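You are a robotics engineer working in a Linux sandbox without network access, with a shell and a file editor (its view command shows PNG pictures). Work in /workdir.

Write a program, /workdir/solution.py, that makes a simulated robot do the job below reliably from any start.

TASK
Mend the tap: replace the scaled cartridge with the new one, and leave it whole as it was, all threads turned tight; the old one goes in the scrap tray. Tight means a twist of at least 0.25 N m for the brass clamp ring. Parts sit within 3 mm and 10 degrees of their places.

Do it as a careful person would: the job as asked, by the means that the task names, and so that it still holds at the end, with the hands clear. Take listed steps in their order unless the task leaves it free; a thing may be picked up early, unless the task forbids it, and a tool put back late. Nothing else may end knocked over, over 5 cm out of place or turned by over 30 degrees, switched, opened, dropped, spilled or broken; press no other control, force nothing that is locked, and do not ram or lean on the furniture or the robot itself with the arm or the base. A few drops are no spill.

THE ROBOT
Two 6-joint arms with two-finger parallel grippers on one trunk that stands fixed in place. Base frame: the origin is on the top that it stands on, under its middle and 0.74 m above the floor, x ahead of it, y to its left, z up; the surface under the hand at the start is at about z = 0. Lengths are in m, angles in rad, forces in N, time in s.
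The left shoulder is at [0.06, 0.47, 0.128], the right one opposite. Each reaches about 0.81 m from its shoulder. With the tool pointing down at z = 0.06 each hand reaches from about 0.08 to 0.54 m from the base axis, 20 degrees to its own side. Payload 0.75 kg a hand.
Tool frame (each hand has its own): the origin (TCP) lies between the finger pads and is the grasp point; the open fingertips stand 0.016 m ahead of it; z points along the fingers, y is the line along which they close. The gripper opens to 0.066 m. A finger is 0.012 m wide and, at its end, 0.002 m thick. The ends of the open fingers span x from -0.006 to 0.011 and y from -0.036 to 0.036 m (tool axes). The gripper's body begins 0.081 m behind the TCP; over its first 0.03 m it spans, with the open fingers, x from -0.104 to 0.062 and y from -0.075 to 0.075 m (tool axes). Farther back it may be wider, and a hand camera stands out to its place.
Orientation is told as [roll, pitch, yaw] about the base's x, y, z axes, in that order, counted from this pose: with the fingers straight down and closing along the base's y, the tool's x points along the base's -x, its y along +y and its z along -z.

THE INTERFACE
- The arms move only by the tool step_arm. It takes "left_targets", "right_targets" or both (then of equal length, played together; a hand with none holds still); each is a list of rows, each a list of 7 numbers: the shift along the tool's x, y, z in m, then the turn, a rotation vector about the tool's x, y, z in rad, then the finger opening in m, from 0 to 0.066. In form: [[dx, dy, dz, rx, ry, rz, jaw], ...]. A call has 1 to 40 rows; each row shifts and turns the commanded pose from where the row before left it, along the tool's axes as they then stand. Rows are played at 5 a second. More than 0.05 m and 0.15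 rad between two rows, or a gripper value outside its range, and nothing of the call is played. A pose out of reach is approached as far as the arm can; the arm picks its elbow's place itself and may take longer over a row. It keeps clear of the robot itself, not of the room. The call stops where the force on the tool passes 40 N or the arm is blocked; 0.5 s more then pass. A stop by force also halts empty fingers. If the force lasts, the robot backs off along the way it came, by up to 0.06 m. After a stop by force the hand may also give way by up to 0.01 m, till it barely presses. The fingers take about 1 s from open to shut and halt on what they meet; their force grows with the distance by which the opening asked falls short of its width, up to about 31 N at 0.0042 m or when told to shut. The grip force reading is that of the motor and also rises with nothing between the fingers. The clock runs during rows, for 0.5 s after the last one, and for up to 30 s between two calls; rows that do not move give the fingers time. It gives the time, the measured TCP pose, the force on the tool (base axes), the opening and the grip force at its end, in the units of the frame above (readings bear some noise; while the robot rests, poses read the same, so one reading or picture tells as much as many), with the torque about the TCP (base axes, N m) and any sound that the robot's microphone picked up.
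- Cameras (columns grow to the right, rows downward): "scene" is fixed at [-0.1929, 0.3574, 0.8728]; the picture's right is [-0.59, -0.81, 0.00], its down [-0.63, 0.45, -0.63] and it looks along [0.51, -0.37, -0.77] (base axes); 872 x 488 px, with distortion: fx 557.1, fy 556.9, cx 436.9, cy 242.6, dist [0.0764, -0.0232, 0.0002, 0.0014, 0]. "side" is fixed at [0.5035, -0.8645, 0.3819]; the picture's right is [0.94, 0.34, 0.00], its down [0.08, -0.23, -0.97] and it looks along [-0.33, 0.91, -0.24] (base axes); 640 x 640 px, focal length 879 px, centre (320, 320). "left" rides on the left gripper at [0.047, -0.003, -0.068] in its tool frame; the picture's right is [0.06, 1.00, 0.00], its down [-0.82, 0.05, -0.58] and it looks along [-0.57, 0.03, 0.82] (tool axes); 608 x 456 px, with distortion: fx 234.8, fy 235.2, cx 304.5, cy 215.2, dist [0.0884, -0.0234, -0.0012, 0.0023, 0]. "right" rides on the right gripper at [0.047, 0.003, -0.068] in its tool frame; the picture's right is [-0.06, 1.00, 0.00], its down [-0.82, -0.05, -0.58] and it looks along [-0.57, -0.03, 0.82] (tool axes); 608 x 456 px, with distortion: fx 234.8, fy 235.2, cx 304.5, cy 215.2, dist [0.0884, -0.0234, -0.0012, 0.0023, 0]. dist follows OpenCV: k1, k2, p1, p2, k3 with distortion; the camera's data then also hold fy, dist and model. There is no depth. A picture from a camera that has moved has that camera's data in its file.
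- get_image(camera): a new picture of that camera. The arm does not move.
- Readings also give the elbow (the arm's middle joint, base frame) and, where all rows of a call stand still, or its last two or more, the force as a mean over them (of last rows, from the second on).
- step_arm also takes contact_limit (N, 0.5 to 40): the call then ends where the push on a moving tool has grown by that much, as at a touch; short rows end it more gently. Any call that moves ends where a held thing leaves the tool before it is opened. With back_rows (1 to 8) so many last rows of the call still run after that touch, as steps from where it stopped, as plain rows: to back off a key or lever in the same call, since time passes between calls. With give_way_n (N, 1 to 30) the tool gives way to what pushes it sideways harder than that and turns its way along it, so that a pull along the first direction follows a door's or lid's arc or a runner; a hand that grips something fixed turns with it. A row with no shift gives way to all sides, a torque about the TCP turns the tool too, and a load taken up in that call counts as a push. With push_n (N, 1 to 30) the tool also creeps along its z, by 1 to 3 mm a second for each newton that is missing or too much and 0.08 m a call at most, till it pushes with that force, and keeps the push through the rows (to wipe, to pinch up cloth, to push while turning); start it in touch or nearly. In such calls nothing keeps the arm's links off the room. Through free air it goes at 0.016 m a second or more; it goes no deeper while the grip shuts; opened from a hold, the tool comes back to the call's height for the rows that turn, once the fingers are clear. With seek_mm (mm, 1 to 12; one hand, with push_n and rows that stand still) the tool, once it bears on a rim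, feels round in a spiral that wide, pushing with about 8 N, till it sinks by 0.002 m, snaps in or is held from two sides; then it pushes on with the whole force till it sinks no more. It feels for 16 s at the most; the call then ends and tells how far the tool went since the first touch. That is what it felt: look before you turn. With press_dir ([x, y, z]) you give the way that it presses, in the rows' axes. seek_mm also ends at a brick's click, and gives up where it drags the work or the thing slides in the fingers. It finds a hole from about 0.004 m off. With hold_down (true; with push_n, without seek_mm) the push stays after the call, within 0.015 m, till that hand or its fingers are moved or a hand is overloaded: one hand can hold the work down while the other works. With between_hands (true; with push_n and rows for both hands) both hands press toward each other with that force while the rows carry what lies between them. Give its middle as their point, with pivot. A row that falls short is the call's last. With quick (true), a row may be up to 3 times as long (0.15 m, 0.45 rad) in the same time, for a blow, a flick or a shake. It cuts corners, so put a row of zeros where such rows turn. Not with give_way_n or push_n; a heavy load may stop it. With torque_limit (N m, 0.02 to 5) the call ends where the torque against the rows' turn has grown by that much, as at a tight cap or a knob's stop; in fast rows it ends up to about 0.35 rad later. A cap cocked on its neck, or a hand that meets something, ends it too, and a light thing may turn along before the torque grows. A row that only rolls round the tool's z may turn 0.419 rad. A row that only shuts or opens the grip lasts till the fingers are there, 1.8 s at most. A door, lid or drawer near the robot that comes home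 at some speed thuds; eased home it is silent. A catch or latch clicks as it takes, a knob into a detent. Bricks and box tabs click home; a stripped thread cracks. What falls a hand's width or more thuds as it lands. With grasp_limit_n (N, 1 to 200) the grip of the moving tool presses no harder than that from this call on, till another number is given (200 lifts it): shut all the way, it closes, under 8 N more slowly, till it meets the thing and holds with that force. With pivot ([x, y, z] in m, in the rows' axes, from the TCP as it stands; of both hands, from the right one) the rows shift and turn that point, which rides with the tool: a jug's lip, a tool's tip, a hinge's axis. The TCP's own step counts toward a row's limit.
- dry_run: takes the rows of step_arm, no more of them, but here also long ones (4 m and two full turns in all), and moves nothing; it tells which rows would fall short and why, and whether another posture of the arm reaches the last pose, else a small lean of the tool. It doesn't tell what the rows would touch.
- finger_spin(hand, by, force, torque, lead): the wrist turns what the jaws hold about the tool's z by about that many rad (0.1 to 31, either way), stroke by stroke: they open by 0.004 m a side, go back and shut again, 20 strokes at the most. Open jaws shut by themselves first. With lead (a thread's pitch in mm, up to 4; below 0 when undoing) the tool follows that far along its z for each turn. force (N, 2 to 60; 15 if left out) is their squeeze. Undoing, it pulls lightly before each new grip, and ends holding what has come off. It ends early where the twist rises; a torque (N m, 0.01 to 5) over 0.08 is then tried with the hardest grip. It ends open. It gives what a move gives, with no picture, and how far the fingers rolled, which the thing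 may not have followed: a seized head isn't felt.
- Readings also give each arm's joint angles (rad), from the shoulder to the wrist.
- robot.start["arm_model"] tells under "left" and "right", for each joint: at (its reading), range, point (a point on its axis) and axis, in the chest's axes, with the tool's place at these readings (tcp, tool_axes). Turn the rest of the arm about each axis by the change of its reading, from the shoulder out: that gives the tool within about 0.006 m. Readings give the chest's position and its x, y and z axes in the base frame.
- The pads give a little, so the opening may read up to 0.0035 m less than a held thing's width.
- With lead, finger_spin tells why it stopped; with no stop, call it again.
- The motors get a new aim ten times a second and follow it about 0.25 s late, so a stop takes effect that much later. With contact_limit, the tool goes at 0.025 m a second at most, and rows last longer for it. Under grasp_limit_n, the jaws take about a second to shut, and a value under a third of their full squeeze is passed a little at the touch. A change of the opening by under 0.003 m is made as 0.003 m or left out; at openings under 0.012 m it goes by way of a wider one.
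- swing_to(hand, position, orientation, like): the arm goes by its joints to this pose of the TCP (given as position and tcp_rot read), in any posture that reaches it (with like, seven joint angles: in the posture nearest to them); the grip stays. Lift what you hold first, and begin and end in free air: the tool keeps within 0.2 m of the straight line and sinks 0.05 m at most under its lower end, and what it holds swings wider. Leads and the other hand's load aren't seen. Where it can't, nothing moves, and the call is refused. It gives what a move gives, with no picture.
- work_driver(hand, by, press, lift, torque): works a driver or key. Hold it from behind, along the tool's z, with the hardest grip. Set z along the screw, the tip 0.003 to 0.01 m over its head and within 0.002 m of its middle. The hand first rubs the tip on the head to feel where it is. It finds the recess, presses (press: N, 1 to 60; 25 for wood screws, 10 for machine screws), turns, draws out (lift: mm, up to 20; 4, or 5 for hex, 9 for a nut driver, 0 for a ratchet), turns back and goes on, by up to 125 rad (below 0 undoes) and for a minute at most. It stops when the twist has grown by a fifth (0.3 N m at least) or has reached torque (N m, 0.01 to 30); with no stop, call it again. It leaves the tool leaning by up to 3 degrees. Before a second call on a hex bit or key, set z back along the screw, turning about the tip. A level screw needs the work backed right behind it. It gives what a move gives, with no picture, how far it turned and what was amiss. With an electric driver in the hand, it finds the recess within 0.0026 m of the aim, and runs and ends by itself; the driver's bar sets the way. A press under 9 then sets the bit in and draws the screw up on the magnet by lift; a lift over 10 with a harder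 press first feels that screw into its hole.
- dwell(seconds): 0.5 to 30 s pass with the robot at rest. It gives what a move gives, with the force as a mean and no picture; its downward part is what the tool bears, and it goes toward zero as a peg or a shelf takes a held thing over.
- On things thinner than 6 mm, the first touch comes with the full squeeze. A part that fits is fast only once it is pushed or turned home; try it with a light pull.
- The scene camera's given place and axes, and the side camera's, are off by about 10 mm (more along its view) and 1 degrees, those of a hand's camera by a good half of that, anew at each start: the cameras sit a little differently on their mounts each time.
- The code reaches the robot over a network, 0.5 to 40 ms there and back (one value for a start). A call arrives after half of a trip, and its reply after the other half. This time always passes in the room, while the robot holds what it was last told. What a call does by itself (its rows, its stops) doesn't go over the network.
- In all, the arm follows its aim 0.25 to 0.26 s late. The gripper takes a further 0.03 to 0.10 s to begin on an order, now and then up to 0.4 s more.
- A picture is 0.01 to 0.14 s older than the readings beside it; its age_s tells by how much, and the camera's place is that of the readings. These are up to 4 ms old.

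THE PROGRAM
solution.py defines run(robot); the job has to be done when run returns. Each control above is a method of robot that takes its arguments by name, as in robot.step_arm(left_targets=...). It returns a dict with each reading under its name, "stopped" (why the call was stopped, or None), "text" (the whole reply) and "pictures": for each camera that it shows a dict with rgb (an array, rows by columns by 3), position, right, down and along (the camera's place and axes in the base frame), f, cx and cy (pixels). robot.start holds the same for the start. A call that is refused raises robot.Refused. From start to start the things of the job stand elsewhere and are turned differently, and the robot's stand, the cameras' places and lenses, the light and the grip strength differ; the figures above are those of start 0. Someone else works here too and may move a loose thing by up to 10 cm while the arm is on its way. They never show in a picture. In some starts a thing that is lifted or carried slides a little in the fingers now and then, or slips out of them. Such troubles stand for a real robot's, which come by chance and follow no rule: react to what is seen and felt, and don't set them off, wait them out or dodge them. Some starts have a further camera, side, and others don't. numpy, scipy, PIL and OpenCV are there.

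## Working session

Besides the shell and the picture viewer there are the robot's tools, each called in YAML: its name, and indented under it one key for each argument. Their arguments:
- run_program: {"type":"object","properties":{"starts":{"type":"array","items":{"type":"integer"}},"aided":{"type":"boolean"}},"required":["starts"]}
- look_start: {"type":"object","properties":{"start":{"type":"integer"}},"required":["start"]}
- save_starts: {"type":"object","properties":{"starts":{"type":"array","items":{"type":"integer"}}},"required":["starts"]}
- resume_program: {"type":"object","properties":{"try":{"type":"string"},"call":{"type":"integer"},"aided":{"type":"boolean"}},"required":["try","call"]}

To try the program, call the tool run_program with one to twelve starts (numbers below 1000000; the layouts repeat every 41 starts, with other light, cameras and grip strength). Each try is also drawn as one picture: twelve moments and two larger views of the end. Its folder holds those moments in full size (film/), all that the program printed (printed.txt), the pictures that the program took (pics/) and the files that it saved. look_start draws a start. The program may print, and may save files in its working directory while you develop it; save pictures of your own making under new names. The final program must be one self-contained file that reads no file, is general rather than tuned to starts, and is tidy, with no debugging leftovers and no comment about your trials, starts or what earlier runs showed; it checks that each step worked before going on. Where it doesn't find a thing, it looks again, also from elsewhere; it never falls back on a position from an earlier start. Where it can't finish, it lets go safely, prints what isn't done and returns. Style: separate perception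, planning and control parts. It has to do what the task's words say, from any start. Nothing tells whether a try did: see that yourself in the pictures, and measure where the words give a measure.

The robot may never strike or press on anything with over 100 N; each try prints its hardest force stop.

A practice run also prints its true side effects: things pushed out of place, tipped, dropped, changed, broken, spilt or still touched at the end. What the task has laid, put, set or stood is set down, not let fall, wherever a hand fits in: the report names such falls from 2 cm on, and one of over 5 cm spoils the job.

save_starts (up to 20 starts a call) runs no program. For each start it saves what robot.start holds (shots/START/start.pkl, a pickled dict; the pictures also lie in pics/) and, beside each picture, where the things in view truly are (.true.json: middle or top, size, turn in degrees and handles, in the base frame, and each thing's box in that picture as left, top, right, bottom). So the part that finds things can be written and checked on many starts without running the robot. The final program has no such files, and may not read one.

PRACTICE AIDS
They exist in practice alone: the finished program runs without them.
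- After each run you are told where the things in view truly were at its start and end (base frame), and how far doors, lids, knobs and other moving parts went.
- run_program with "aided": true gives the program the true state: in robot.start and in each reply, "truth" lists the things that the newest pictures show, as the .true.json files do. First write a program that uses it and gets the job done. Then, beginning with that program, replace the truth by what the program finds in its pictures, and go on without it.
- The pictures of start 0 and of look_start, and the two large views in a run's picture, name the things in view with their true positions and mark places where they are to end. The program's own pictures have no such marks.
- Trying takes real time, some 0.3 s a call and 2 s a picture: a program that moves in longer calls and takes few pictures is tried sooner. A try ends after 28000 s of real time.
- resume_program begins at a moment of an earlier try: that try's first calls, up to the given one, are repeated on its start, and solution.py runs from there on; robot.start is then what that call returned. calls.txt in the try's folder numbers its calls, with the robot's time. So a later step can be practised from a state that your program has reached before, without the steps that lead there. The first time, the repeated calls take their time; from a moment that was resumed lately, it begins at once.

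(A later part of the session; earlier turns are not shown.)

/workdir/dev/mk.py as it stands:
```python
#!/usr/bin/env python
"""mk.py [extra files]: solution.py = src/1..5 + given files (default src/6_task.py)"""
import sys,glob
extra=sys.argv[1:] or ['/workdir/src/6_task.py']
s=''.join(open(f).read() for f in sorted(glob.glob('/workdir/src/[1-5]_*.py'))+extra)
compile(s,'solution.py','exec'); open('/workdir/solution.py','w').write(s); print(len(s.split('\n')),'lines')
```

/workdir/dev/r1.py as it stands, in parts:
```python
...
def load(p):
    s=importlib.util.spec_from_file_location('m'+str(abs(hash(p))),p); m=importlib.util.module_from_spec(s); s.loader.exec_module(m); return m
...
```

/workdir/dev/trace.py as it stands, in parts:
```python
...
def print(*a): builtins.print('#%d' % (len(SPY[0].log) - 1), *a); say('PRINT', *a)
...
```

```bash
cd /workdir && sed -n 330,610p src/3_perception.py
```

```text
        return np.r_[twist_of(inverse(first) @ second)[[0, 1, 5]] / (MM, MM, 0.4 * DEG), angles / (1.5 * DEG)]

    miss, slopes = jacobian(misses, 2)
    angles = -np.linalg.lstsq(slopes, miss, rcond=None)[0]
    return angles, turned_taps(angles), norm(misses(angles))


def mosaic(pictures, measure, height=0.0):
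    """For each cell at this height, the sum of a measure over the pictures that show it, and their count."""
    total, count, points = 0, 0, GRID + height * Z
    for picture in pictures:
        pixels = picture.project(points)
        shown = picture.shows(pixels) & (norm((points - picture.eye)[..., :2]) < 1.3 * picture.eye[2])
        total, count = total + shown * sample(np.float32(measure(picture)), pixels), count + shown
    return total, count


def smooth(picture):
    grey = cv2.GaussianBlur(np.log(picture.colours.mean(-1) + 0.1), (0, 0), 0.8)
    return cv2.erode(np.uint8(np.hypot(cv2.Sobel(grey, -1, 1, 0), cv2.Sobel(grey, -1, 0, 1)) < 0.28), None) > 0


def like_table(picture):
    grey = np.maximum(picture.colours.mean(-1), 0.05)
    return smooth(picture) & (grey > 0.45) & (cv2.blur(norm(picture.colours / grey[..., None] - 1), (5, 5)) < 0.11)


def clear_table(pictures, things):
    """The cells that are bare table or are taken up by one of these things."""
    votes, count = mosaic(pictures, like_table)
    clear = (votes >= 1.5) & (votes >= 0.6 * count)
    for thing in things:
        points = transform(thing.pose, thing.skin)
        clear |= widened(footprint(points), 0.012 + 0.25 * points[:, 2].max()) > 0
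    _, labels, stats, _ = cv2.connectedComponentsWithStats(np.uint8(depth_in(clear) > 0.015))
    return widened(labels == 1 + np.argmax(stats[1:, cv2.CC_STAT_AREA]), 0.016) > 0


def places_by_colour(pictures, thing, region, count=4):
    """Places in the region where the pictures show a patch of the thing's size and colour."""
    def likeness(picture):
        return (picture.colours - 1) @ np.float32(thing.tint)

    total, views = map(np.float32, mosaic(pictures, likeness, thing.middle[2]))
    inner, outer = (cv2.GaussianBlur(total, (0, 0), size) / (cv2.GaussianBlur(views, (0, 0), size) + 0.2)
                    for size in np.multiply((0.6, 1.5), thing.radius / CELL))
    patch = inner - outer
    peaks = region & (patch == widened(patch, 0.7 * thing.radius))
    return GRID[peaks][np.argsort(-patch[peaks])[:count]]


def edge_maps(picture, reach):
    """For twelve directions, how clearly an edge that faces that way passes within reach of each pixel."""
    right, down = (cv2.Sobel(picture.colours, -1, *order, scale=1 / 8) for order in ((1, 0), (0, 1)))
    tensor = dot(right, right) - dot(down, down) + 2j * dot(right, down)
    strength, facing = np.tanh(np.sqrt(np.abs(tensor)) / 0.035) * picture.free, np.angle(tensor) / 2
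    near = cv2.getStructuringElement(cv2.MORPH_ELLIPSE, (2 * reach + 1, 2 * reach + 1))
    maps = np.array([cv2.dilate(np.float32(strength * np.cos(facing - angle)**12), near)
                     for angle in np.arange(12) * np.pi / 12])
    return (maps - 0.6 * maps.mean(0) - 0.12) * picture.free


def edge_scores(picture, maps, shape, pose, shifts):
    """How well the shape's outline meets edges, for each of some small shifts of its pose."""
    outline = outline_of(shape, transform(inverse(pose), picture.eye))
    outline = outline.only(slice(None, None, len(outline.points) // 40 + 1))
    points = transform(pose, outline.points)
    across = picture.project(transform(pose, outline.points + 0.1 * MM * outline.normals)) - picture.project(points)
    facing = np.int32(np.round(np.arctan2(across[:, 1], across[:, 0]) * 12 / np.pi)) % 12
    columns, rows = np.moveaxis(np.int32(picture.project(points + shifts[:, None]) + 0.5), -1, 0)
    return maps[facing, rows.clip(0, maps.shape[1] - 1), columns.clip(0, maps.shape[2] - 1)].mean(1)


def poses_by_edges(pictures, part, cells, floor, count=16):
    """Distinct poses, resting on one of these cells, at which the part's outline meets most edges."""
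    rests = [part.resting(attitude) for attitude in part.attitudes()]
    places, tiles = GRID[cells] + np.outer(floor[cells], Z), np.argwhere(cells) // 30 @ [len(GRID), 1]
    total, views = np.zeros((len(rests), len(places))), np.zeros(len(places))
    for picture in pictures:
        maps = edge_maps(picture, max(1, round(2.2 * MM * picture.focal[0] / picture.eye[2])))
        shown = picture.shows(picture.project(GRID + part.radius * Z))[cells]
        views += shown
        for tile in np.unique(tiles[shown]):
            chosen = np.flatnonzero(shown & (tiles == tile))
            middle = places[chosen].mean(0)
            total[:, chosen] += [edge_scores(picture, maps, part.shape, frame(middle) @ rest, places[chosen] - middle)
                                 for rest in rests]
    scores, axes, poses = total / (views + 1.5), np.array(rests)[:, :3, 2], []
    while len(poses) < count and scores.max(initial=0) > 0:
        rest, place = np.unravel_index(np.argmax(scores), scores.shape)
        poses.append(frame(places[place]) @ rests[rest])
        near = norm(places - places[place]) < 10 * MM
        scores[:, near] *= 0.85 * (axes @ axes[rest] < 0.75)[:, None]
    return poses


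def best_views(pictures, points, count=3):
    """The pictures that show most of these points, from closest by."""
    shares = {picture: picture.shows(picture.project(points)).mean() for picture in pictures}
    showing = [picture for picture in pictures if shares[picture] > 0.3]
    return sorted(showing, key=lambda picture: norm(picture.eye - points.mean(0)) / shares[picture]**2)[:count]


def merit(fit):
    """The fit's score with the unseen share of its outline counted as a poor match."""
    return fit.seen * fit.score + (1 - fit.seen) * 0.15


def climb(pictures, thing, fit):
    """Fits again and again from the last fit, as long as that gets better."""
    for _ in range(5):
        pivot = frame(transform(fit.pose, thing.heart))
        again = refit(pictures, thing.shape, fit.pose, pivot, *np.multiply(thing.leeway, 0.6))
        if merit(again) < merit(fit) + 0.01:
            break
        fit = again
    return fit


def fits_from(pictures, thing, guesses):
    """The few best fits that grow out of many rough guesses; one that dips into the table scores less."""
    matchers = []
    for guess in guesses:
        showing = best_views(pictures, transform(guess, thing.skin[::len(thing.skin) // 60]))
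        if len(showing) > 1:
            belief = prior(frame(transform(guess, thing.heart)), *thing.leeway)
            matchers.append(Matcher(showing, thing.shape, guess, belief))
    rough = [(matcher.pictures, matcher.fit(keep=2)) for matcher in sorted(matchers, key=Matcher.promise)[-16:]]
    rough.sort(key=lambda pair: -merit(pair[1]))
    fits, axis = [], thing.middle + [[0, 0, 0], 0.01 * Z]
    while rough and len(fits) < 4:
        showing, fit = rough[0]
        rough = [pair for pair in rough if np.abs(transform(pair[1].pose - fit.pose, axis)).max() > 3 * MM]
        fit = climb(showing, thing, fit)
        sunk = max(-transform(fit.pose, thing.skin)[:, 2].min() - 4 * MM, 0)
        fits.append(fit._replace(score=merit(fit) - 10 * sunk))
    return fits


def rummage(pictures, thing, region):
    """The best fit of a coloured thing anywhere in the region."""
    places, rests = places_by_colour(pictures, thing, region), map(thing.resting, thing.attitudes())
    return best_of(fits_from(pictures, thing, [frame(place) @ rest for place, rest in product(places, rests)]))


def rummage_on_table(pictures, part, region, floor):
    """The best fit of a part that has come to rest in any way anywhere in the region."""
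    def grounded(fit):
        points = transform(fit.pose, part.skin)
        return fit._replace(score=fit.score - 10 * max(np.min(points[:, 2] - floor[cells_of(points)]) - 4 * MM, 0))

    votes, count = mosaic(pictures, like_table, 10 * MM)
    cells = region & (widened(votes < 0.6 * count, part.radius) > 0)
    return best_of(map(grounded, fits_from(pictures, part, poses_by_edges(pictures, part, cells, floor))))


def covered_score(pictures, bench, part, pose):
    """How well the tap's edges show where the part, in this pose, would hide them."""
    tap = bench.tap.pose
    cover = placed(part.shape, inverse(tap) @ pose)

    def covered(shape, eye):
        outline = outline_of(shape, eye)
        return outline.only(np.any([solid.hides(outline.points, eye) for solid in cover], 0))

    belief = prior(tap, (1.5, 1.5, 1), (0.1, 0.1, 0.5))
    return Matcher(pictures, bench.tap_shape(), tap, belief, covered).refine(np.zeros(6)).score


def rummage_on_tap(pictures, bench, part):
    """The best fit of a part that has fallen back onto the tap and may hang askew."""
    guesses = [raised(bench.seat(part), height) @ frame(part.middle) @ attitude @ frame(-part.middle)
               for height in np.arange(0, part.entry + 20 * MM, 10 * MM)
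               for attitude in part.attitudes() if lean_of(attitude) < 65 * DEG]
    return best_of(fit for fit in fits_from(pictures, part, guesses)
                   if transform(fit.pose, part.middle)[2] > transform(part.seat, part.middle)[2] - 4 * MM
                   and fit.score > covered_score(pictures, bench, part, fit.pose))


def locate(pictures, bench, thing, region):
    """The best fit of a thing in a region, among the other things."""
    pictures_without = [picture.without_others(bench.things, thing) for picture in pictures]
    if thing not in bench.parts:
        return rummage(pictures_without, thing, region)
    fits = [rummage_on_table(pictures_without, thing, region, bench.floor())]
    if region[cells_of(bench.tap.pose[:3, 3])]:
        fits.append(rummage_on_tap(pictures, bench, thing))
    return best_of(fits)


def levelled(pose, point, height=0.0):
    """The upright pose at this height that has a point of its axis where the given pose has it."""
    return upright(transform(pose, point) * [1, 1, 0] + height * Z, yaw_of(pose))


def refit_in_place(pictures, bench, thing, pose):
    """A thing that lies in this pose, though it may have shifted a little; the tap with the parts on it."""
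    if thing is not bench.tap:
        return refit(pictures, thing.shape, pose, frame(transform(pose, thing.middle)), (3, 3, 1), (0.7, 0.7, 2))
    shape = bench.tap_shape()
    top = (max(solid.vertices[:, 2].max() for solid in shape) - 10 * MM) * Z
    guess = levelled(pose, top)
    return refit(pictures, shape, guess, guess @ frame(top), (2.5, 2.5, 1), (0.4, 0.4, 1.5))


def refit_height(picture, bench, part):
    """A cartridge that stands in the tap, home or with its lug on the rim."""
    guess = bench.seat(part) @ frame(3.5 * MM * Z)
    neck = placed(TAP_BODY + NECK, inverse(guess) @ bench.tap.pose, traced=False)
    return refit([picture], part.shape[:2] + neck, guess, guess, (1, 1, 4), (0.3, 0.3, 0.1))


def refit_twist(picture, bench, part):
    """A part that sits on the tap, and may be turned within its play."""
    seat = bench.seat(part)
    return refit([picture], part.shape, seat, seat @ frame(part.middle), (1.5, 1.5, 1.5), (0.7, 0.7, 6))


def refit_offered(pictures, part):
    """A part that the other hand holds out."""
    return refit(pictures, part.shape, part.pose, frame(part.centre), (3, 3, 3), (2, 2, 2))


def refit_held(picture, part, tool):
    """The part in the fingers, where it was gripped or else where it has slid to."""
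    pivot = tool @ frame(PINCH)
    kept = refit([picture], part.shape, part.pose, pivot, (1, 1, 1), (0.5, 1, 1.5), 2 * MM)
    slid = refit([picture], part.shape, part.pose, pivot, (4, 1, 5), (1, 8, 5))
    return slid if slid.score > kept.score + 0.05 else kept


def blueness(picture, pixels):
    red, _, blue = np.moveaxis(sample(picture.colours, pixels), -1, 0)
    return np.clip(4 * (blue - red) / (blue + red + 1e-6), 0, 1)


def is_blue(pictures, part, pose):
    """Whether the part's body looks blue, which tells the two cartridges apart."""
    body = transform(pose, 0.85 * part.shape[0].vertices + 0.15 * part.middle)
    return np.mean([blueness(picture, picture.project(body)) for picture in pictures]) > 0.4


def lug_angle(pictures, part, pose):
    """The turn about its axis that brings the lug onto the blue bump in a cartridge's silhouette."""
    angles = np.arange(0, 360, 4) * DEG
    probes = np.array([[(19.5 * np.cos(a), 19.5 * np.sin(a), z) for z in range(21, 36, 2)] for a in angles]) * MM
    evidence, pivot = 0, pose @ frame(part.middle)
    for picture in pictures:
        seen = refit([picture], part.shape[:2], pose, pivot, (1.5, 1.5, 1), (1, 1, 0.1), 2 * MM).pose
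        pixels = picture.project(transform(seen, probes))
        beside_body = picture.without(part.shape[:3], seen, 0).shows(pixels)
        evidence += np.mean(beside_body * (blueness(picture, pixels) - 0.5), 1)
    return angles[np.argmax(sum(np.roll(evidence, shift) for shift in range(-2, 3)))]


def refit_part(pictures, part, guess):
    """The exact pose of a part, with the new cartridge's lug."""
    fit = refit(pictures, part.shape, guess, guess @ frame(part.middle), (4, 4, 4), (5, 5, 4), 5 * MM)
    if part.tint is BLUE:
        pose = fit.pose @ turn(lug_angle(pictures, part, fit.pose) * Z)
        fit = refit(pictures, part.shape, pose, pose @ frame(part.middle), (1, 1, 1), (1, 1, 6), 2 * MM)
    if lean_of(fit.pose) < 3 * DEG:
        return fit._replace(pose=levelled(fit.pose, part.middle, fit.pose[2, 3]))
    return fit


def study(pictures, bench, thing):
    """The exact pose of a thing that lies roughly where it is believed to, from close pictures taken round it."""
    if thing not in bench.parts:
        rough = best_of(fits_from(pictures, thing, [thing.pose]))
        return refit_in_place(pictures, bench, thing, rough.pose) if rough.score > FOUND else rough
    reach = 0.03 + 0.09 * thing.is_long * bench.clear
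    rough = locate(pictures, bench, thing, norm((GRID - thing.centre)[..., :2]) < reach)
    if rough.score < FOUND or (thing is bench.old and is_blue(pictures, thing, rough.pose)):
        return best_of([])
    flips = (0, np.pi) if thing in (bench.ring, bench.dome) else (0,)     # a cup looks alike either way up
    return best_of(refit_part(pictures, thing, rough.pose @ turn(flip * X, thing.middle)) for flip in flips)
```

```bash
cd /workdir && python dev/mk.py && cp solution.py dev/solution_v040.py && rm -rf dev/src_v040 && cp -r src dev/src_v040 && awk 'length>120' solution.py | wc -l && grep -c -i -E "truth|pickle|open\(|say\(" solution.py; ls runs | sed 's/.*start//' | sort -n | uniq | tr '\n' ' '
```

```text
2246 lines
0
0
0 1 2 3 4 5 6 7 8 9 10 11 12 14 15 16 20 25 26 32 33 36 37 40 41 43 45 51 60 68 69 74 80 100 101 102 103 104 105 106 107 108 109 110 111 126 128 135 138 141 144 146 149 152 153 154 161 165 168 171 174 180 182 185 200 201 202 203 204 205 206 207 208 209 210 211 212 213 214 215 216 217 218 219 220 221 222 223 224 225 226 227 228 229 230 231 232 233 234 235 236 237 238 239 
```

run_program:
  starts: [240,243,249,251,253,254,255,256,258,261,264,269]
  aided: false

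```text
start 240: the program ran to its end; ended at 726 s after 448 calls; force stops 0; side effects: none; picture: runs/040_start240/film.png
truly, at the start (base frame, m): spare basin tap middle [0.186, 0.028, 0.055], turned -72.0 degrees; new cartridge middle [0.337, 0.149, 0.034], turned 105.0 degrees; chrome dome middle [0.205, 0.034, 0.117], turned -72.0 degrees; chrome lever middle [0.167, 0.022, 0.15], turned -72.0 degrees; scrap top [0.294, -0.326, 0.004], turned -81.0 degrees; tap leaflet middle [0.512, 0.027, 0.133], turned -85.0 degrees; cartridge board middle [0.186, 0.26, 0.004], turned -60.0 degrees; scrap tray middle [0.294, -0.326, 0.018], turned -81.0 degrees
truly, at the end (base frame, m): spare basin tap middle [0.186, 0.029, 0.055], turned -72.0 degrees; new cartridge middle [0.206, 0.034, 0.118], turned -69.0 degrees; chrome dome middle [0.205, 0.035, 0.117], turned -72.0 degrees; chrome lever middle [0.167, 0.023, 0.15], turned -72.0 degrees; scaled cartridge middle [0.294, -0.328, 0.038], turned -85.0 degrees; scrap top [0.294, -0.326, 0.004], turned -81.0 degrees; scrap tray middle [0.294, -0.326, 0.018], turned -81.0 degrees; cartridge board middle [0.186, 0.26, 0.004], turned -60.0 degrees; blue shorts middle [0.489, -0.399, 0.033], its own corners (two of the hem, then the upper outer ends) [[0.443, -0.389, 0.001], [0.452, -0.519, 0.001], [0.557, -0.517, 0.006], [0.582, -0.369, 0.002]], the middle of its top edge [0.509, -0.475, 0.001], 18% lying open; iron middle [0.09, 0.77, 0.215], turned 70.0 degrees
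truly, parts that move: iron heat dial turns from 0 (shut) to 270 (open) degrees: 0 at the start, 0 to 0 on the way, 0 at the end
The tap is mended.

start 243: the program ran to its end; ended at 780 s after 486 calls; force stops 0; side effects: none; picture: runs/040_start243/film.png
truly, at the start (base frame, m): spare basin tap middle [0.243, -0.033, 0.055], turned -121.0 degrees; new cartridge middle [0.327, 0.361, 0.019], turned 104.0 degrees; chrome dome middle [0.26, -0.043, 0.117], turned -121.0 degrees; chrome lever middle [0.226, -0.023, 0.15], turned -121.0 degrees; scrap top [0.263, -0.306, 0.004], turned -90.0 degrees; cartridge board middle [0.32, 0.227, 0.004], turned -59.0 degrees; tap leaflet middle [0.548, 0.013, 0.133], turned -94.0 degrees; scrap tray middle [0.263, -0.306, 0.018], turned -90.0 degrees
truly, at the end (base frame, m): spare basin tap middle [0.243, -0.033, 0.055], turned -122.0 degrees; new cartridge middle [0.259, -0.045, 0.118], turned -124.0 degrees; chrome dome middle [0.26, -0.044, 0.117], turned -122.0 degrees; chrome lever middle [0.226, -0.023, 0.15], turned -122.0 degrees; scaled cartridge middle [0.261, -0.307, 0.038], turned -150.0 degrees; scrap top [0.263, -0.306, 0.004], turned -90.0 degrees; scrap tray middle [0.263, -0.306, 0.018], turned -90.0 degrees; cartridge board middle [0.32, 0.227, 0.004], turned -59.0 degrees; blue shorts middle [0.539, -0.399, 0.033], its own corners (two of the hem, then the upper outer ends) [[0.493, -0.389, 0.001], [0.502, -0.519, 0.001], [0.607, -0.517, 0.006], [0.632, -0.369, 0.002]], the middle of its top edge [0.559, -0.475, 0.001], 18% lying open; iron middle [0.14, 0.77, 0.215], turned 70.0 degrees
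truly, parts that move: iron heat dial turns from 0 (shut) to 270 (open) degrees: 0 at the start, 0 to 0 on the way, 0 at the end
The tap is mended.

start 249: the program ran to its end; ended at 858 s after 494 calls; force stops 0; side effects: none; picture: runs/040_start249/film.png
truly, at the start (base frame, m): spare basin tap middle [0.22, 0.049, 0.055], turned -114.0 degrees; new cartridge middle [0.151, 0.339, 0.017], turned 96.0 degrees; chrome dome middle [0.238, 0.04, 0.117], turned -114.0 degrees; chrome lever middle [0.202, 0.057, 0.15], turned -114.0 degrees; scrap top [0.314, -0.257, 0.004], turned -96.0 degrees; tap leaflet middle [0.532, 0.119, 0.133], turned -90.0 degrees; cartridge board middle [0.264, 0.38, 0.004], turned -75.0 degrees; scrap tray middle [0.314, -0.257, 0.018], turned -96.0 degrees; blue shorts middle [0.539, -0.299, 0.033], its own corners (two of the hem, then the upper outer ends) [[0.493, -0.289, 0.001], [0.502, -0.419, 0.001], [0.607, -0.417, 0.006], [0.632, -0.269, 0.002]], the middle of its top edge [0.559, -0.375, 0.001], 18% lying open
truly, at the end (base frame, m): spare basin tap middle [0.22, 0.049, 0.055], turned -114.0 degrees; new cartridge middle [0.238, 0.04, 0.118], turned -115.0 degrees; chrome dome middle [0.238, 0.041, 0.117], turned -114.0 degrees; chrome lever middle [0.203, 0.058, 0.15], turned -115.0 degrees; scaled cartridge middle [0.312, -0.258, 0.038], turned -149.0 degrees; scrap top [0.314, -0.257, 0.004], turned -96.0 degrees; cartridge board middle [0.264, 0.38, 0.004], turned -75.0 degrees; scrap tray middle [0.314, -0.257, 0.018], turned -96.0 degrees; blue shorts middle [0.539, -0.299, 0.033], its own corners (two of the hem, then the upper outer ends) [[0.493, -0.289, 0.001], [0.502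, -0.419, 0.001], [0.607, -0.417, 0.006], [0.632, -0.269, 0.002]], the middle of its top edge [0.559, -0.375, 0.001], 18% lying open
The tap is mended.

start 251: the program ran to its end; ended at 784 s after 473 calls; force stops 0; side effects: none; picture: runs/040_start251/film.png
truly, at the start (base frame, m): spare basin tap middle [0.18, 0.009, 0.055], turned -91.0 degrees; new cartridge middle [0.148, 0.183, 0.018], turned -58.0 degrees; chrome dome middle [0.2, 0.008, 0.117], turned -91.0 degrees; chrome lever middle [0.16, 0.009, 0.15], turned -91.0 degrees; scrap top [0.241, -0.192, 0.004], turned -108.0 degrees; scrap tray middle [0.241, -0.192, 0.018], turned -108.0 degrees; tap leaflet middle [0.527, 0.063, 0.133], turned -101.0 degrees; cartridge board middle [0.272, 0.263, 0.004], turned -103.0 degrees
truly, at the end (base frame, m): spare basin tap middle [0.181, 0.01, 0.055], turned -90.0 degrees; new cartridge middle [0.201, 0.008, 0.118], turned -90.0 degrees; chrome dome middle [0.201, 0.01, 0.117], turned -95.0 degrees; chrome lever middle [0.161, 0.01, 0.15], turned -90.0 degrees; scaled cartridge middle [0.24, -0.196, 0.038], turned -91.0 degrees; scrap top [0.241, -0.192, 0.004], turned -108.0 degrees; cartridge board middle [0.272, 0.263, 0.004], turned -103.0 degrees; scrap tray middle [0.241, -0.192, 0.018], turned -108.0 degrees; blue shorts middle [0.539, -0.349, 0.033], its own corners (two of the hem, then the upper outer ends) [[0.493, -0.339, 0.001], [0.502, -0.469, 0.001], [0.607, -0.467, 0.006], [0.632, -0.319, 0.002]], the middle of its top edge [0.559, -0.425, 0.001], 18% lying open
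truly, parts that move: iron heat dial turns from 0 (shut) to 270 (open) degrees: 0 at the start, 0 to 0 on the way, 0 at the end
The tap is mended.

start 253: the program ran to its end; ended at 716 s after 448 calls; force stops 0; side effects: none; picture: runs/040_start253/film.png
truly, at the start (base frame, m): spare basin tap middle [0.2, 0.03, 0.055], turned -154.0 degrees; new cartridge middle [0.186, 0.257, 0.034], turned 25.0 degrees; chrome dome middle [0.209, 0.012, 0.117], turned -154.0 degrees; chrome lever middle [0.191, 0.048, 0.15], turned -154.0 degrees; scrap top [0.255, -0.211, 0.004], turned -63.0 degrees; scrap tray middle [0.255, -0.211, 0.018], turned -63.0 degrees; tap leaflet middle [0.54, 0.1, 0.133], turned -93.0 degrees; cartridge board middle [0.257, 0.389, 0.004], turned -65.0 degrees; blue shorts middle [0.539, -0.299, 0.033], its own corners (two of the hem, then the upper outer ends) [[0.493, -0.289, 0.001], [0.502, -0.419, 0.001], [0.607, -0.417, 0.006], [0.632, -0.269, 0.002]], the middle of its top edge [0.559, -0.375, 0.001], 18% lying open
truly, at the end (base frame, m): spare basin tap middle [0.2, 0.03, 0.055], turned -154.0 degrees; new cartridge middle [0.208, 0.012, 0.118], turned -154.0 degrees; chrome dome middle [0.209, 0.012, 0.117], turned -154.0 degrees; chrome lever middle [0.191, 0.047, 0.15], turned -153.0 degrees; scaled cartridge middle [0.252, -0.21, 0.038], turned -179.0 degrees; scrap top [0.255, -0.211, 0.004], turned -63.0 degrees; cartridge board middle [0.257, 0.389, 0.004], turned -65.0 degrees; scrap tray middle [0.255, -0.211, 0.018], turned -63.0 degrees; blue shorts middle [0.539, -0.299, 0.033], its own corners (two of the hem, then the upper outer ends) [[0.493, -0.289, 0.001], [0.502, -0.419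, 0.001], [0.607, -0.417, 0.006], [0.632, -0.269, 0.002]], the middle of its top edge [0.559, -0.375, 0.001], 18% lying open
The tap is mended.

start 254: the program ran to its end; ended at 920 s after 528 calls; force stops 0; side effects: none; picture: runs/040_start254/film.png
truly, at the start (base frame, m): spare basin tap middle [0.306, -0.019, 0.055], turned -38.0 degrees; new cartridge middle [0.349, 0.225, 0.042], turned -112.0 degrees; chrome dome middle [0.318, -0.004, 0.117], turned -38.0 degrees; chrome lever middle [0.294, -0.035, 0.15], turned -38.0 degrees; scrap top [0.3, -0.346, 0.004], turned -58.0 degrees; scrap tray middle [0.3, -0.346, 0.018], turned -58.0 degrees; tap leaflet middle [0.559, -0.036, 0.133], turned -86.0 degrees; cartridge board middle [0.337, 0.284, 0.004], turned -108.0 degrees; blue shorts middle [0.539, -0.399, 0.033], its own corners (two of the hem, then the upper outer ends) [[0.493, -0.389, 0.001], [0.502, -0.519, 0.001], [0.607, -0.517, 0.006], [0.632, -0.369, 0.002]], the middle of its top edge [0.559, -0.475, 0.001], 18% lying open
truly, at the end (base frame, m): spare basin tap middle [0.306, -0.019, 0.055], turned -38.0 degrees; new cartridge middle [0.319, -0.005, 0.118], turned -39.0 degrees; chrome dome middle [0.318, -0.004, 0.117], turned -38.0 degrees; chrome lever middle [0.294, -0.035, 0.15], turned -38.0 degrees; scaled cartridge middle [0.298, -0.346, 0.038], turned -121.0 degrees; scrap top [0.3, -0.346, 0.004], turned -58.0 degrees; scrap tray middle [0.3, -0.346, 0.018], turned -58.0 degrees; cartridge board middle [0.337, 0.284, 0.004], turned -108.0 degrees; blue shorts middle [0.539, -0.399, 0.033], its own corners (two of the hem, then the upper outer ends) [[0.493, -0.389, 0.001], [0.502, -0.519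, 0.001], [0.607, -0.517, 0.006], [0.632, -0.369, 0.002]], the middle of its top edge [0.559, -0.475, 0.001], 18% lying open; iron middle [0.14, 0.77, 0.215], turned 70.0 degrees
truly, parts that move: iron heat dial turns from 0 (shut) to 270 (open) degrees: 0 at the start, 0 to 0 on the way, 0 at the end
Trouble: the clamp ring slipped out of the fingers.
Trouble: the clamp ring slipped out of the fingers.
The tap is mended.

start 255: the program ran to its end; ended at 700 s after 441 calls; force stops 0; side effects: none; picture: runs/040_start255/film.png
truly, at the start (base frame, m): spare basin tap middle [0.237, 0.085, 0.055], turned -62.0 degrees; new cartridge middle [0.376, 0.266, 0.034], turned -84.0 degrees; chrome dome middle [0.254, 0.095, 0.117], turned -62.0 degrees; chrome lever middle [0.219, 0.076, 0.15], turned -62.0 degrees; scrap top [0.262, -0.243, 0.004], turned -81.0 degrees; cartridge board middle [0.281, 0.382, 0.004], turned -84.0 degrees; tap leaflet middle [0.559, 0.105, 0.133], turned -83.0 degrees; scrap tray middle [0.262, -0.243, 0.018], turned -81.0 degrees; blue shorts middle [0.539, -0.299, 0.033], its own corners (two of the hem, then the upper outer ends) [[0.493, -0.289, 0.001], [0.502, -0.419, 0.001], [0.607, -0.417, 0.006], [0.632, -0.269, 0.002]], the middle of its top edge [0.559, -0.375, 0.001], 18% lying open
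truly, at the end (base frame, m): spare basin tap middle [0.238, 0.086, 0.055], turned -61.0 degrees; new cartridge middle [0.256, 0.095, 0.118], turned -61.0 degrees; chrome dome middle [0.255, 0.096, 0.117], turned -62.0 degrees; chrome lever middle [0.221, 0.077, 0.15], turned -61.0 degrees; scaled cartridge middle [0.262, -0.244, 0.038], turned -92.0 degrees; scrap top [0.262, -0.243, 0.004], turned -81.0 degrees; cartridge board middle [0.281, 0.382, 0.004], turned -84.0 degrees; scrap tray middle [0.262, -0.243, 0.018], turned -81.0 degrees; blue shorts middle [0.539, -0.299, 0.033], its own corners (two of the hem, then the upper outer ends) [[0.493, -0.289, 0.001], [0.502, -0.419, 0.001], [0.607, -0.417, 0.006], [0.632, -0.269, 0.002]], the middle of its top edge [0.559, -0.375, 0.001], 18% lying open
The tap is mended.

start 256: the program ran to its end; ended at 829 s after 468 calls; force stops 0; side effects: none; picture: runs/040_start256/film.png
truly, at the start (base frame, m): spare basin tap middle [0.189, 0.057, 0.055], turned -61.0 degrees; new cartridge middle [0.378, 0.311, 0.034], turned 14.0 degrees; chrome dome middle [0.207, 0.067, 0.117], turned -61.0 degrees; chrome lever middle [0.172, 0.048, 0.15], turned -61.0 degrees; scrap top [0.321, -0.229, 0.004], turned -74.0 degrees; scrap tray middle [0.321, -0.229, 0.018], turned -74.0 degrees; cartridge board middle [0.258, 0.378, 0.004], turned -73.0 degrees; tap leaflet middle [0.578, 0.043, 0.133], turned -91.0 degrees; blue shorts middle [0.539, -0.299, 0.033], its own corners (two of the hem, then the upper outer ends) [[0.493, -0.289, 0.001], [0.502, -0.419, 0.001], [0.607, -0.417, 0.006], [0.632, -0.269, 0.002]], the middle of its top edge [0.559, -0.375, 0.001], 18% lying open
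truly, at the end (base frame, m): spare basin tap middle [0.192, 0.062, 0.055], turned -59.0 degrees; new cartridge middle [0.209, 0.071, 0.118], turned -62.0 degrees; chrome dome middle [0.209, 0.072, 0.117], turned -58.0 degrees; chrome lever middle [0.175, 0.052, 0.15], turned -59.0 degrees; scaled cartridge middle [0.32, -0.232, 0.038], turned -88.0 degrees; scrap top [0.32, -0.229, 0.004], turned -74.0 degrees; cartridge board middle [0.258, 0.378, 0.004], turned -73.0 degrees; scrap tray middle [0.32, -0.229, 0.018], turned -74.0 degrees; blue shorts middle [0.539, -0.299, 0.033], its own corners (two of the hem, then the upper outer ends) [[0.493, -0.289, 0.001], [0.502, -0.419, 0.001], [0.607, -0.417, 0.006], [0.632, -0.269, 0.002]], the middle of its top edge [0.559, -0.375, 0.001], 18% lying open
Trouble: the lever slipped out of the fingers.
The tap is mended.

start 258: the program ran to its end; ended at 850 s after 507 calls; force stops 0; side effects: none; picture: runs/040_start258/film.png
truly, at the start (base frame, m): spare basin tap middle [0.296, 0.001, 0.055], turned -68.0 degrees; new cartridge middle [0.159, 0.338, 0.018], turned 81.0 degrees; chrome dome middle [0.314, 0.008, 0.117], turned -68.0 degrees; chrome lever middle [0.278, -0.006, 0.15], turned -68.0 degrees; scrap top [0.289, -0.354, 0.004], turned -114.0 degrees; cartridge board middle [0.268, 0.265, 0.004], turned -95.0 degrees; tap leaflet middle [0.548, -0.057, 0.133], turned -86.0 degrees; scrap tray middle [0.289, -0.354, 0.018], turned -114.0 degrees
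truly, at the end (base frame, m): spare basin tap middle [0.296, 0.001, 0.055], turned -68.0 degrees; new cartridge middle [0.315, 0.007, 0.118], turned -66.0 degrees; chrome dome middle [0.314, 0.009, 0.117], turned -69.0 degrees; chrome lever middle [0.278, -0.007, 0.15], turned -67.0 degrees; scaled cartridge middle [0.288, -0.354, 0.038], turned -121.0 degrees; scrap top [0.289, -0.354, 0.004], turned -114.0 degrees; scrap tray middle [0.289, -0.354, 0.018], turned -114.0 degrees; cartridge board middle [0.268, 0.265, 0.004], turned -95.0 degrees; blue shorts middle [0.539, -0.399, 0.033], its own corners (two of the hem, then the upper outer ends) [[0.493, -0.389, 0.001], [0.502, -0.519, 0.001], [0.607, -0.517, 0.006], [0.632, -0.369, 0.002]], the middle of its top edge [0.559, -0.475, 0.001], 18% lying open; iron middle [0.14, 0.77, 0.215], turned 70.0 degrees
truly, parts that move: iron heat dial turns from 0 (shut) to 270 (open) degrees: 0 at the start, 0 to 0 on the way, 0 at the end
The tap is mended.

start 261: the program ran to its end; ended at 1272 s after 716 calls; force stops 0; side effects: none; picture: runs/040_start261/film.png
truly, at the start (base frame, m): spare basin tap middle [0.198, -0.061, 0.055], turned -69.0 degrees; new cartridge middle [0.336, 0.177, 0.037], turned 13.0 degrees; chrome dome middle [0.217, -0.054, 0.117], turned -69.0 degrees; chrome lever middle [0.18, -0.068, 0.15], turned -69.0 degrees; scrap top [0.274, -0.285, 0.004], turned -85.0 degrees; scrap tray middle [0.274, -0.285, 0.018], turned -85.0 degrees; tap leaflet middle [0.571, 0.044, 0.133], turned -86.0 degrees; cartridge board middle [0.318, 0.277, 0.004], turned -115.0 degrees; blue shorts middle [0.539, -0.349, 0.033], its own corners (two of the hem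, then the upper outer ends) [[0.493, -0.339, 0.001], [0.502, -0.469, 0.001], [0.607, -0.467, 0.006], [0.632, -0.319, 0.002]], the middle of its top edge [0.559, -0.425, 0.001], 18% lying open
truly, at the end (base frame, m): spare basin tap middle [0.198, -0.062, 0.055], turned -69.0 degrees; new cartridge middle [0.218, -0.056, 0.118], turned -69.0 degrees; brass clamp ring middle [0.217, -0.055, 0.113], turned -15.0 degrees; chrome dome middle [0.217, -0.054, 0.117], turned -69.0 degrees; chrome lever middle [0.18, -0.068, 0.15], turned -70.0 degrees; scaled cartridge middle [0.274, -0.286, 0.038], turned -87.0 degrees; scrap top [0.274, -0.285, 0.004], turned -85.0 degrees; scrap tray middle [0.274, -0.285, 0.018], turned -85.0 degrees; cartridge board middle [0.318, 0.277, 0.004], turned -115.0 degrees; blue shorts middle [0.539, -0.349, 0.033], its own corners (two of the hem, then the upper outer ends) [[0.493, -0.339, 0.001], [0.502, -0.469, 0.001], [0.607, -0.467, 0.006], [0.632, -0.319, 0.002]], the middle of its top edge [0.559, -0.425, 0.001], 18% lying open; iron middle [0.14, 0.82, 0.215], turned 70.0 degrees
truly, parts that move: iron heat dial turns from 0 (shut) to 270 (open) degrees: 0 at the start, 0 to 0 on the way, 0 at the end
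Trouble: the scaled cartridge slipped out of the fingers.
Trouble: the clamp ring slipped out of the fingers.
Trouble: the lever slipped out of the fingers.
The tap is mended.

start 264: the program ran to its end; ended at 811 s after 499 calls; force stops 0; side effects: none; picture: runs/040_start264/film.png
truly, at the start (base frame, m): spare basin tap middle [0.176, -0.033, 0.055], turned -75.0 degrees; new cartridge middle [0.2, 0.321, 0.016], turned -108.0 degrees; chrome dome middle [0.195, -0.028, 0.117], turned -75.0 degrees; chrome lever middle [0.157, -0.038, 0.15], turned -75.0 degrees; scrap top [0.275, -0.321, 0.004], turned -90.0 degrees; cartridge board middle [0.294, 0.244, 0.004], turned -109.0 degrees; scrap tray middle [0.275, -0.321, 0.018], turned -90.0 degrees; tap leaflet middle [0.536, -0.025, 0.133], turned -86.0 degrees; blue shorts middle [0.539, -0.399, 0.033], its own corners (two of the hem, then the upper outer ends) [[0.493, -0.389, 0.001], [0.502, -0.519, 0.001], [0.607, -0.517, 0.006], [0.632, -0.369, 0.002]], the middle of its top edge [0.559, -0.475, 0.001], 18% lying open
truly, at the end (base frame, m): spare basin tap middle [0.176, -0.033, 0.055], turned -76.0 degrees; new cartridge middle [0.196, -0.03, 0.118], turned -80.0 degrees; brass clamp ring middle [0.195, -0.028, 0.113], turned 130.0 degrees; chrome dome middle [0.195, -0.028, 0.117], turned -81.0 degrees; chrome lever middle [0.157, -0.038, 0.15], turned -76.0 degrees; scaled cartridge middle [0.276, -0.322, 0.038], turned -90.0 degrees; scrap top [0.275, -0.321, 0.004], turned -90.0 degrees; scrap tray middle [0.275, -0.321, 0.018], turned -90.0 degrees; cartridge board middle [0.294, 0.244, 0.004], turned -109.0 degrees; blue shorts middle [0.539, -0.399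, 0.033], its own corners (two of the hem, then the upper outer ends) [[0.493, -0.389, 0.001], [0.502, -0.519, 0.001], [0.607, -0.517, 0.006], [0.632, -0.369, 0.002]], the middle of its top edge [0.559, -0.475, 0.001], 18% lying open; iron middle [0.14, 0.77, 0.215], turned 70.0 degrees
truly, parts that move: iron heat dial turns from 0 (shut) to 270 (open) degrees: 0 at the start, 0 to 0 on the way, 0 at the end
The tap is mended.

start 269: the program ran to its end; ended at 814 s after 498 calls; force stops 0; side effects: none; picture: runs/040_start269/film.png
truly, at the start (base frame, m): spare basin tap middle [0.194, -0.038, 0.055], turned -51.0 degrees; new cartridge middle [0.312, 0.292, 0.019], turned 62.0 degrees; chrome dome middle [0.209, -0.026, 0.117], turned -51.0 degrees; chrome lever middle [0.179, -0.051, 0.15], turned -51.0 degrees; tap leaflet middle [0.513, 0.099, 0.133], turned -88.0 degrees; scrap tray middle [0.183, -0.256, 0.018], turned -93.0 degrees; cartridge board middle [0.19, 0.314, 0.004], turned -108.0 degrees; blue shorts middle [0.489, -0.349, 0.033], its own corners (two of the hem, then the upper outer ends) [[0.443, -0.339, 0.001], [0.452, -0.469, 0.001], [0.557, -0.467, 0.006], [0.582, -0.319, 0.002]], the middle of its top edge [0.509, -0.425, 0.001], 18% lying open
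truly, at the end (base frame, m): spare basin tap middle [0.194, -0.038, 0.055], turned -51.0 degrees; new cartridge middle [0.21, -0.027, 0.118], turned -54.0 degrees; brass clamp ring middle [0.209, -0.026, 0.113], turned 152.0 degrees; chrome dome middle [0.209, -0.026, 0.117], turned -51.0 degrees; chrome lever middle [0.178, -0.05, 0.15], turned -52.0 degrees; scaled cartridge middle [0.183, -0.256, 0.038], turned -90.0 degrees; scrap top [0.183, -0.256, 0.004], turned -93.0 degrees; cartridge board middle [0.19, 0.314, 0.004], turned -108.0 degrees; scrap tray middle [0.183, -0.256, 0.018], turned -93.0 degrees; blue shorts middle [0.489, -0.349, 0.033], its own corners (two of the hem, then the upper outer ends) [[0.443, -0.339, 0.001], [0.452, -0.469, 0.001], [0.557, -0.467, 0.006], [0.582, -0.319, 0.002]], the middle of its top edge [0.509, -0.425, 0.001], 18% lying open
The tap is mended.
```

View /workdir/runs/040_start261/film.png

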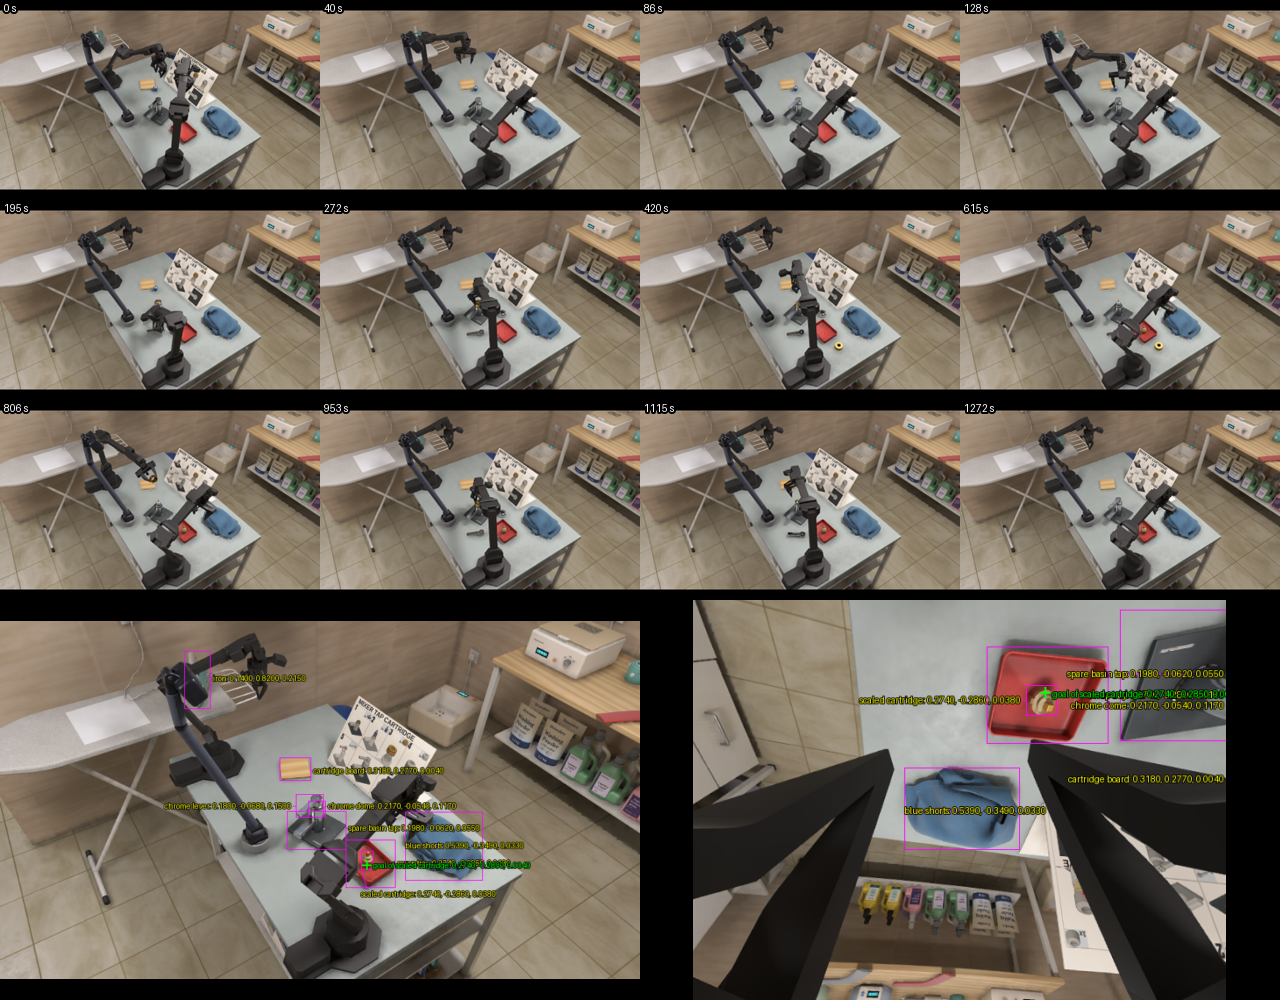

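```bash
cd /workdir && python - <<'E'
import cv2,glob,numpy as np
ims=[]
for d in sorted(glob.glob('runs/040_start*')):
    im=cv2.imread(sorted(glob.glob(d+'/film/*.png'))[-1])[70:370,180:580].copy()
    cv2.putText(im,d[-3:],(6,22),0,0.7,(0,255,255),2); ims.append(im)
cv2.imwrite('pics/ends040.png',np.vstack([np.hstack(ims[i:i+4]) for i in range(0,12,4)]))
E
cmp solution.py runs/040_start261/solution.py && echo "solution.py is the tested one"
```

```text
solution.py is the tested one
```

View /workdir/pics/ends040.png

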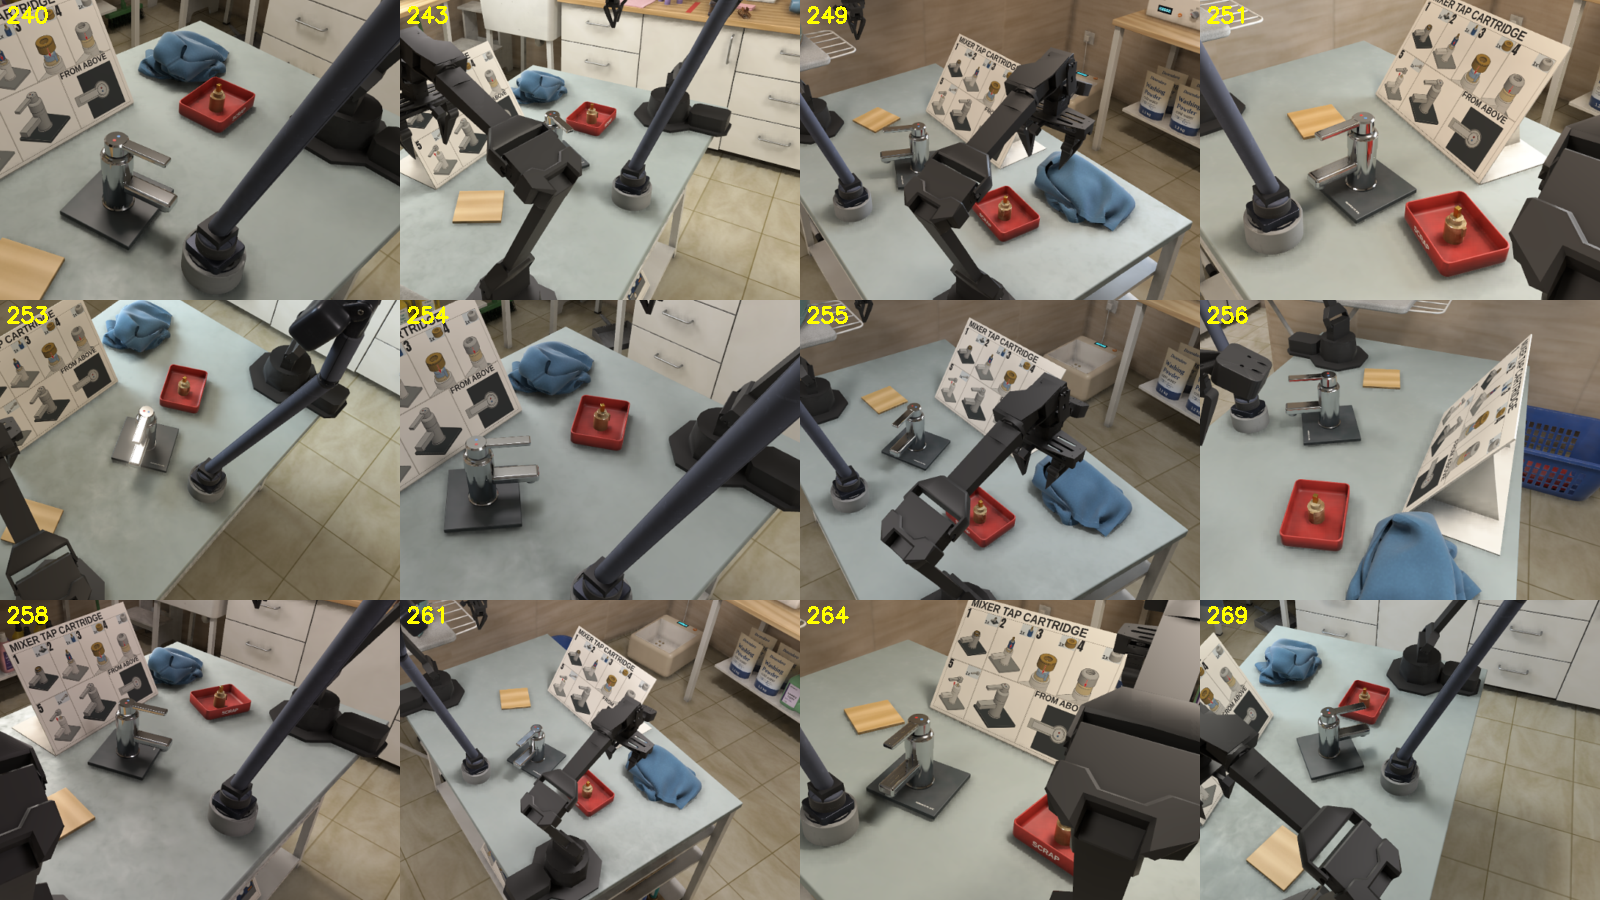

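```bash
cd /workdir && cat > dev/r2.py <<'E'
import pickle,glob,sys,re
for f in sorted(glob.glob('/workdir/runs/0[23]*/log.pkl')):
    d=f[:-7]
    try: txt=open(d+'dev.txt').read()
    except OSError: continue
    m=re.findall(r'#(\d+) +_tighten',txt)
    if not m or 'true@' not in txt: continue
    t=int(m[-1]); L=pickle.load(open(f,'rb')); tap=None; out=None
    for i,(n,a,r) in enumerate(L):
        if not isinstance(r,dict): continue
        T={x['name']:x for x in r.get('truth') or []}
        tap=T.get('spare basin tap',tap)
        if i>t+3 and 'brass clamp ring' in T and n=='get_image':
            g=T['brass clamp ring']; out=((g['yaw']-tap['yaw'])%360,g['centre'][2],g.get('tilt'))
    M=[float(x) for x in re.findall(r'roll -1.5 at \S+ M (\S+)',txt)]
    print(d.split('/')[-2],out,'peak',max(M,default=0),'ring slips',len(re.findall('clamp ring slipped',txt)),'handover',len(re.findall('_hand_over',txt)),flush=True)
    del L
E
timeout 550 python dev/r2.py
```

```text
025_start0 (204.0, 0.113, 0) peak 0.62 ring slips 0 handover 0
025_start12 (188.0, 0.113, 0) peak 0.62 ring slips 0 handover 1
025_start16 (191.0, 0.113, 0) peak 0.6 ring slips 0 handover 0
025_start26 (189.0, 0.113, 0) peak 0.84 ring slips 0 handover 0
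027_start1 (149.0, 0.113, 0) peak 0.6 ring slips 2 handover 0
027_start10 (206.0, 0.113, 0) peak 0.58 ring slips 1 handover 1
027_start2 (187.0, 0.113, 0) peak 0.62 ring slips 0 handover 0
027_start7 (193.0, 0.113, 0) peak 0.66 ring slips 1 handover 0
029_start100 (189.0, 0.113, 0) peak 0.64 ring slips 0 handover 1
029_start101 (190.0, 0.113, 0) peak 0.63 ring slips 0 handover 0
029_start102 (192.0, 0.113, 0) peak 0.7 ring slips 0 handover 0
029_start103 (182.0, 0.113, 0) peak 0.67 ring slips 0 handover 2
029_start104 (202.0, 0.113, 0) peak 0.72 ring slips 0 handover 0
029_start105 (204.0, 0.113, 0) peak 0.65 ring slips 0 handover 1
029_start106 (201.0, 0.113, 0) peak 0.81 ring slips 0 handover 0
029_start107 (191.0, 0.113, 0) peak 0.66 ring slips 0 handover 0
029_start108 (201.0, 0.113, 0) peak 0.76 ring slips 0 handover 0
029_start109 (187.0, 0.113, 0) peak 0.64 ring slips 0 handover 0
029_start110 (204.0, 0.113, 0) peak 0.64 ring slips 0 handover 0
030_start126 (214.0, 0.113, 0) peak 0.75 ring slips 0 handover 1
030_start128 (184.0, 0.113, 0) peak 0.75 ring slips 0 handover 0
030_start135 (181.0, 0.113, 0) peak 0.66 ring slips 0 handover 1
030_start138 (187.0, 0.113, 0) peak 0.78 ring slips 0 handover 0
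030_start141 (188.0, 0.113, 0) peak 0.66 ring slips 0 handover 1
030_start144 (201.0, 0.113, 0) peak 0.65 ring slips 0 handover 0
030_start146 (205.0, 0.113, 0) peak 0.65 ring slips 0 handover 1
030_start149 (201.0, 0.113, 0) peak 0.64 ring slips 0 handover 0
030_start152 (201.0, 0.113, 0) peak 0.65 ring slips 0 handover 1
030_start153 (188.0, 0.113, 0) peak 0.67 ring slips 0 handover 0
030_start154 (203.0, 0.113, 0) peak 0.69 ring slips 0 handover 0
030_start161 (190.0, 0.113, 0) peak 0.66 ring slips 0 handover 0
031_start171 (243.0, 0.113, 0) peak 0.67 ring slips 0 handover 0
031_start182 (348.0, 0.113, 0) peak 0.71 ring slips 1 handover 1
031_start185 (185.0, 0.113, 0) peak 0.7 ring slips 0 handover 0
034_start207 None peak 0.7 ring slips 0 handover 0
035_start207 (190.0, 0.113, 0) peak 0.65 ring slips 0 handover 0
035_start208 (338.0, 0.113, 0) peak 0.69 ring slips 0 handover 1
035_start212 (200.0, 0.113, 0) peak 0.69 ring slips 0 handover 0
035_start213 (144.0, 0.113, 0) peak 0.68 ring slips 0 handover 0
035_start214 (203.0, 0.113, 0) peak 0.71 ring slips 0 handover 0
035_start215 (332.0, 0.113, 0) peak 0.66 ring slips 1 handover 0
037_start221 (201.0, 0.113, 0) peak 0.66 ring slips 0 handover 0
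037_start224 (188.0, 0.113, 0) peak 0.65 ring slips 0 handover 0
037_start227 (189.0, 0.113, 0) peak 0.67 ring slips 0 handover 0
```

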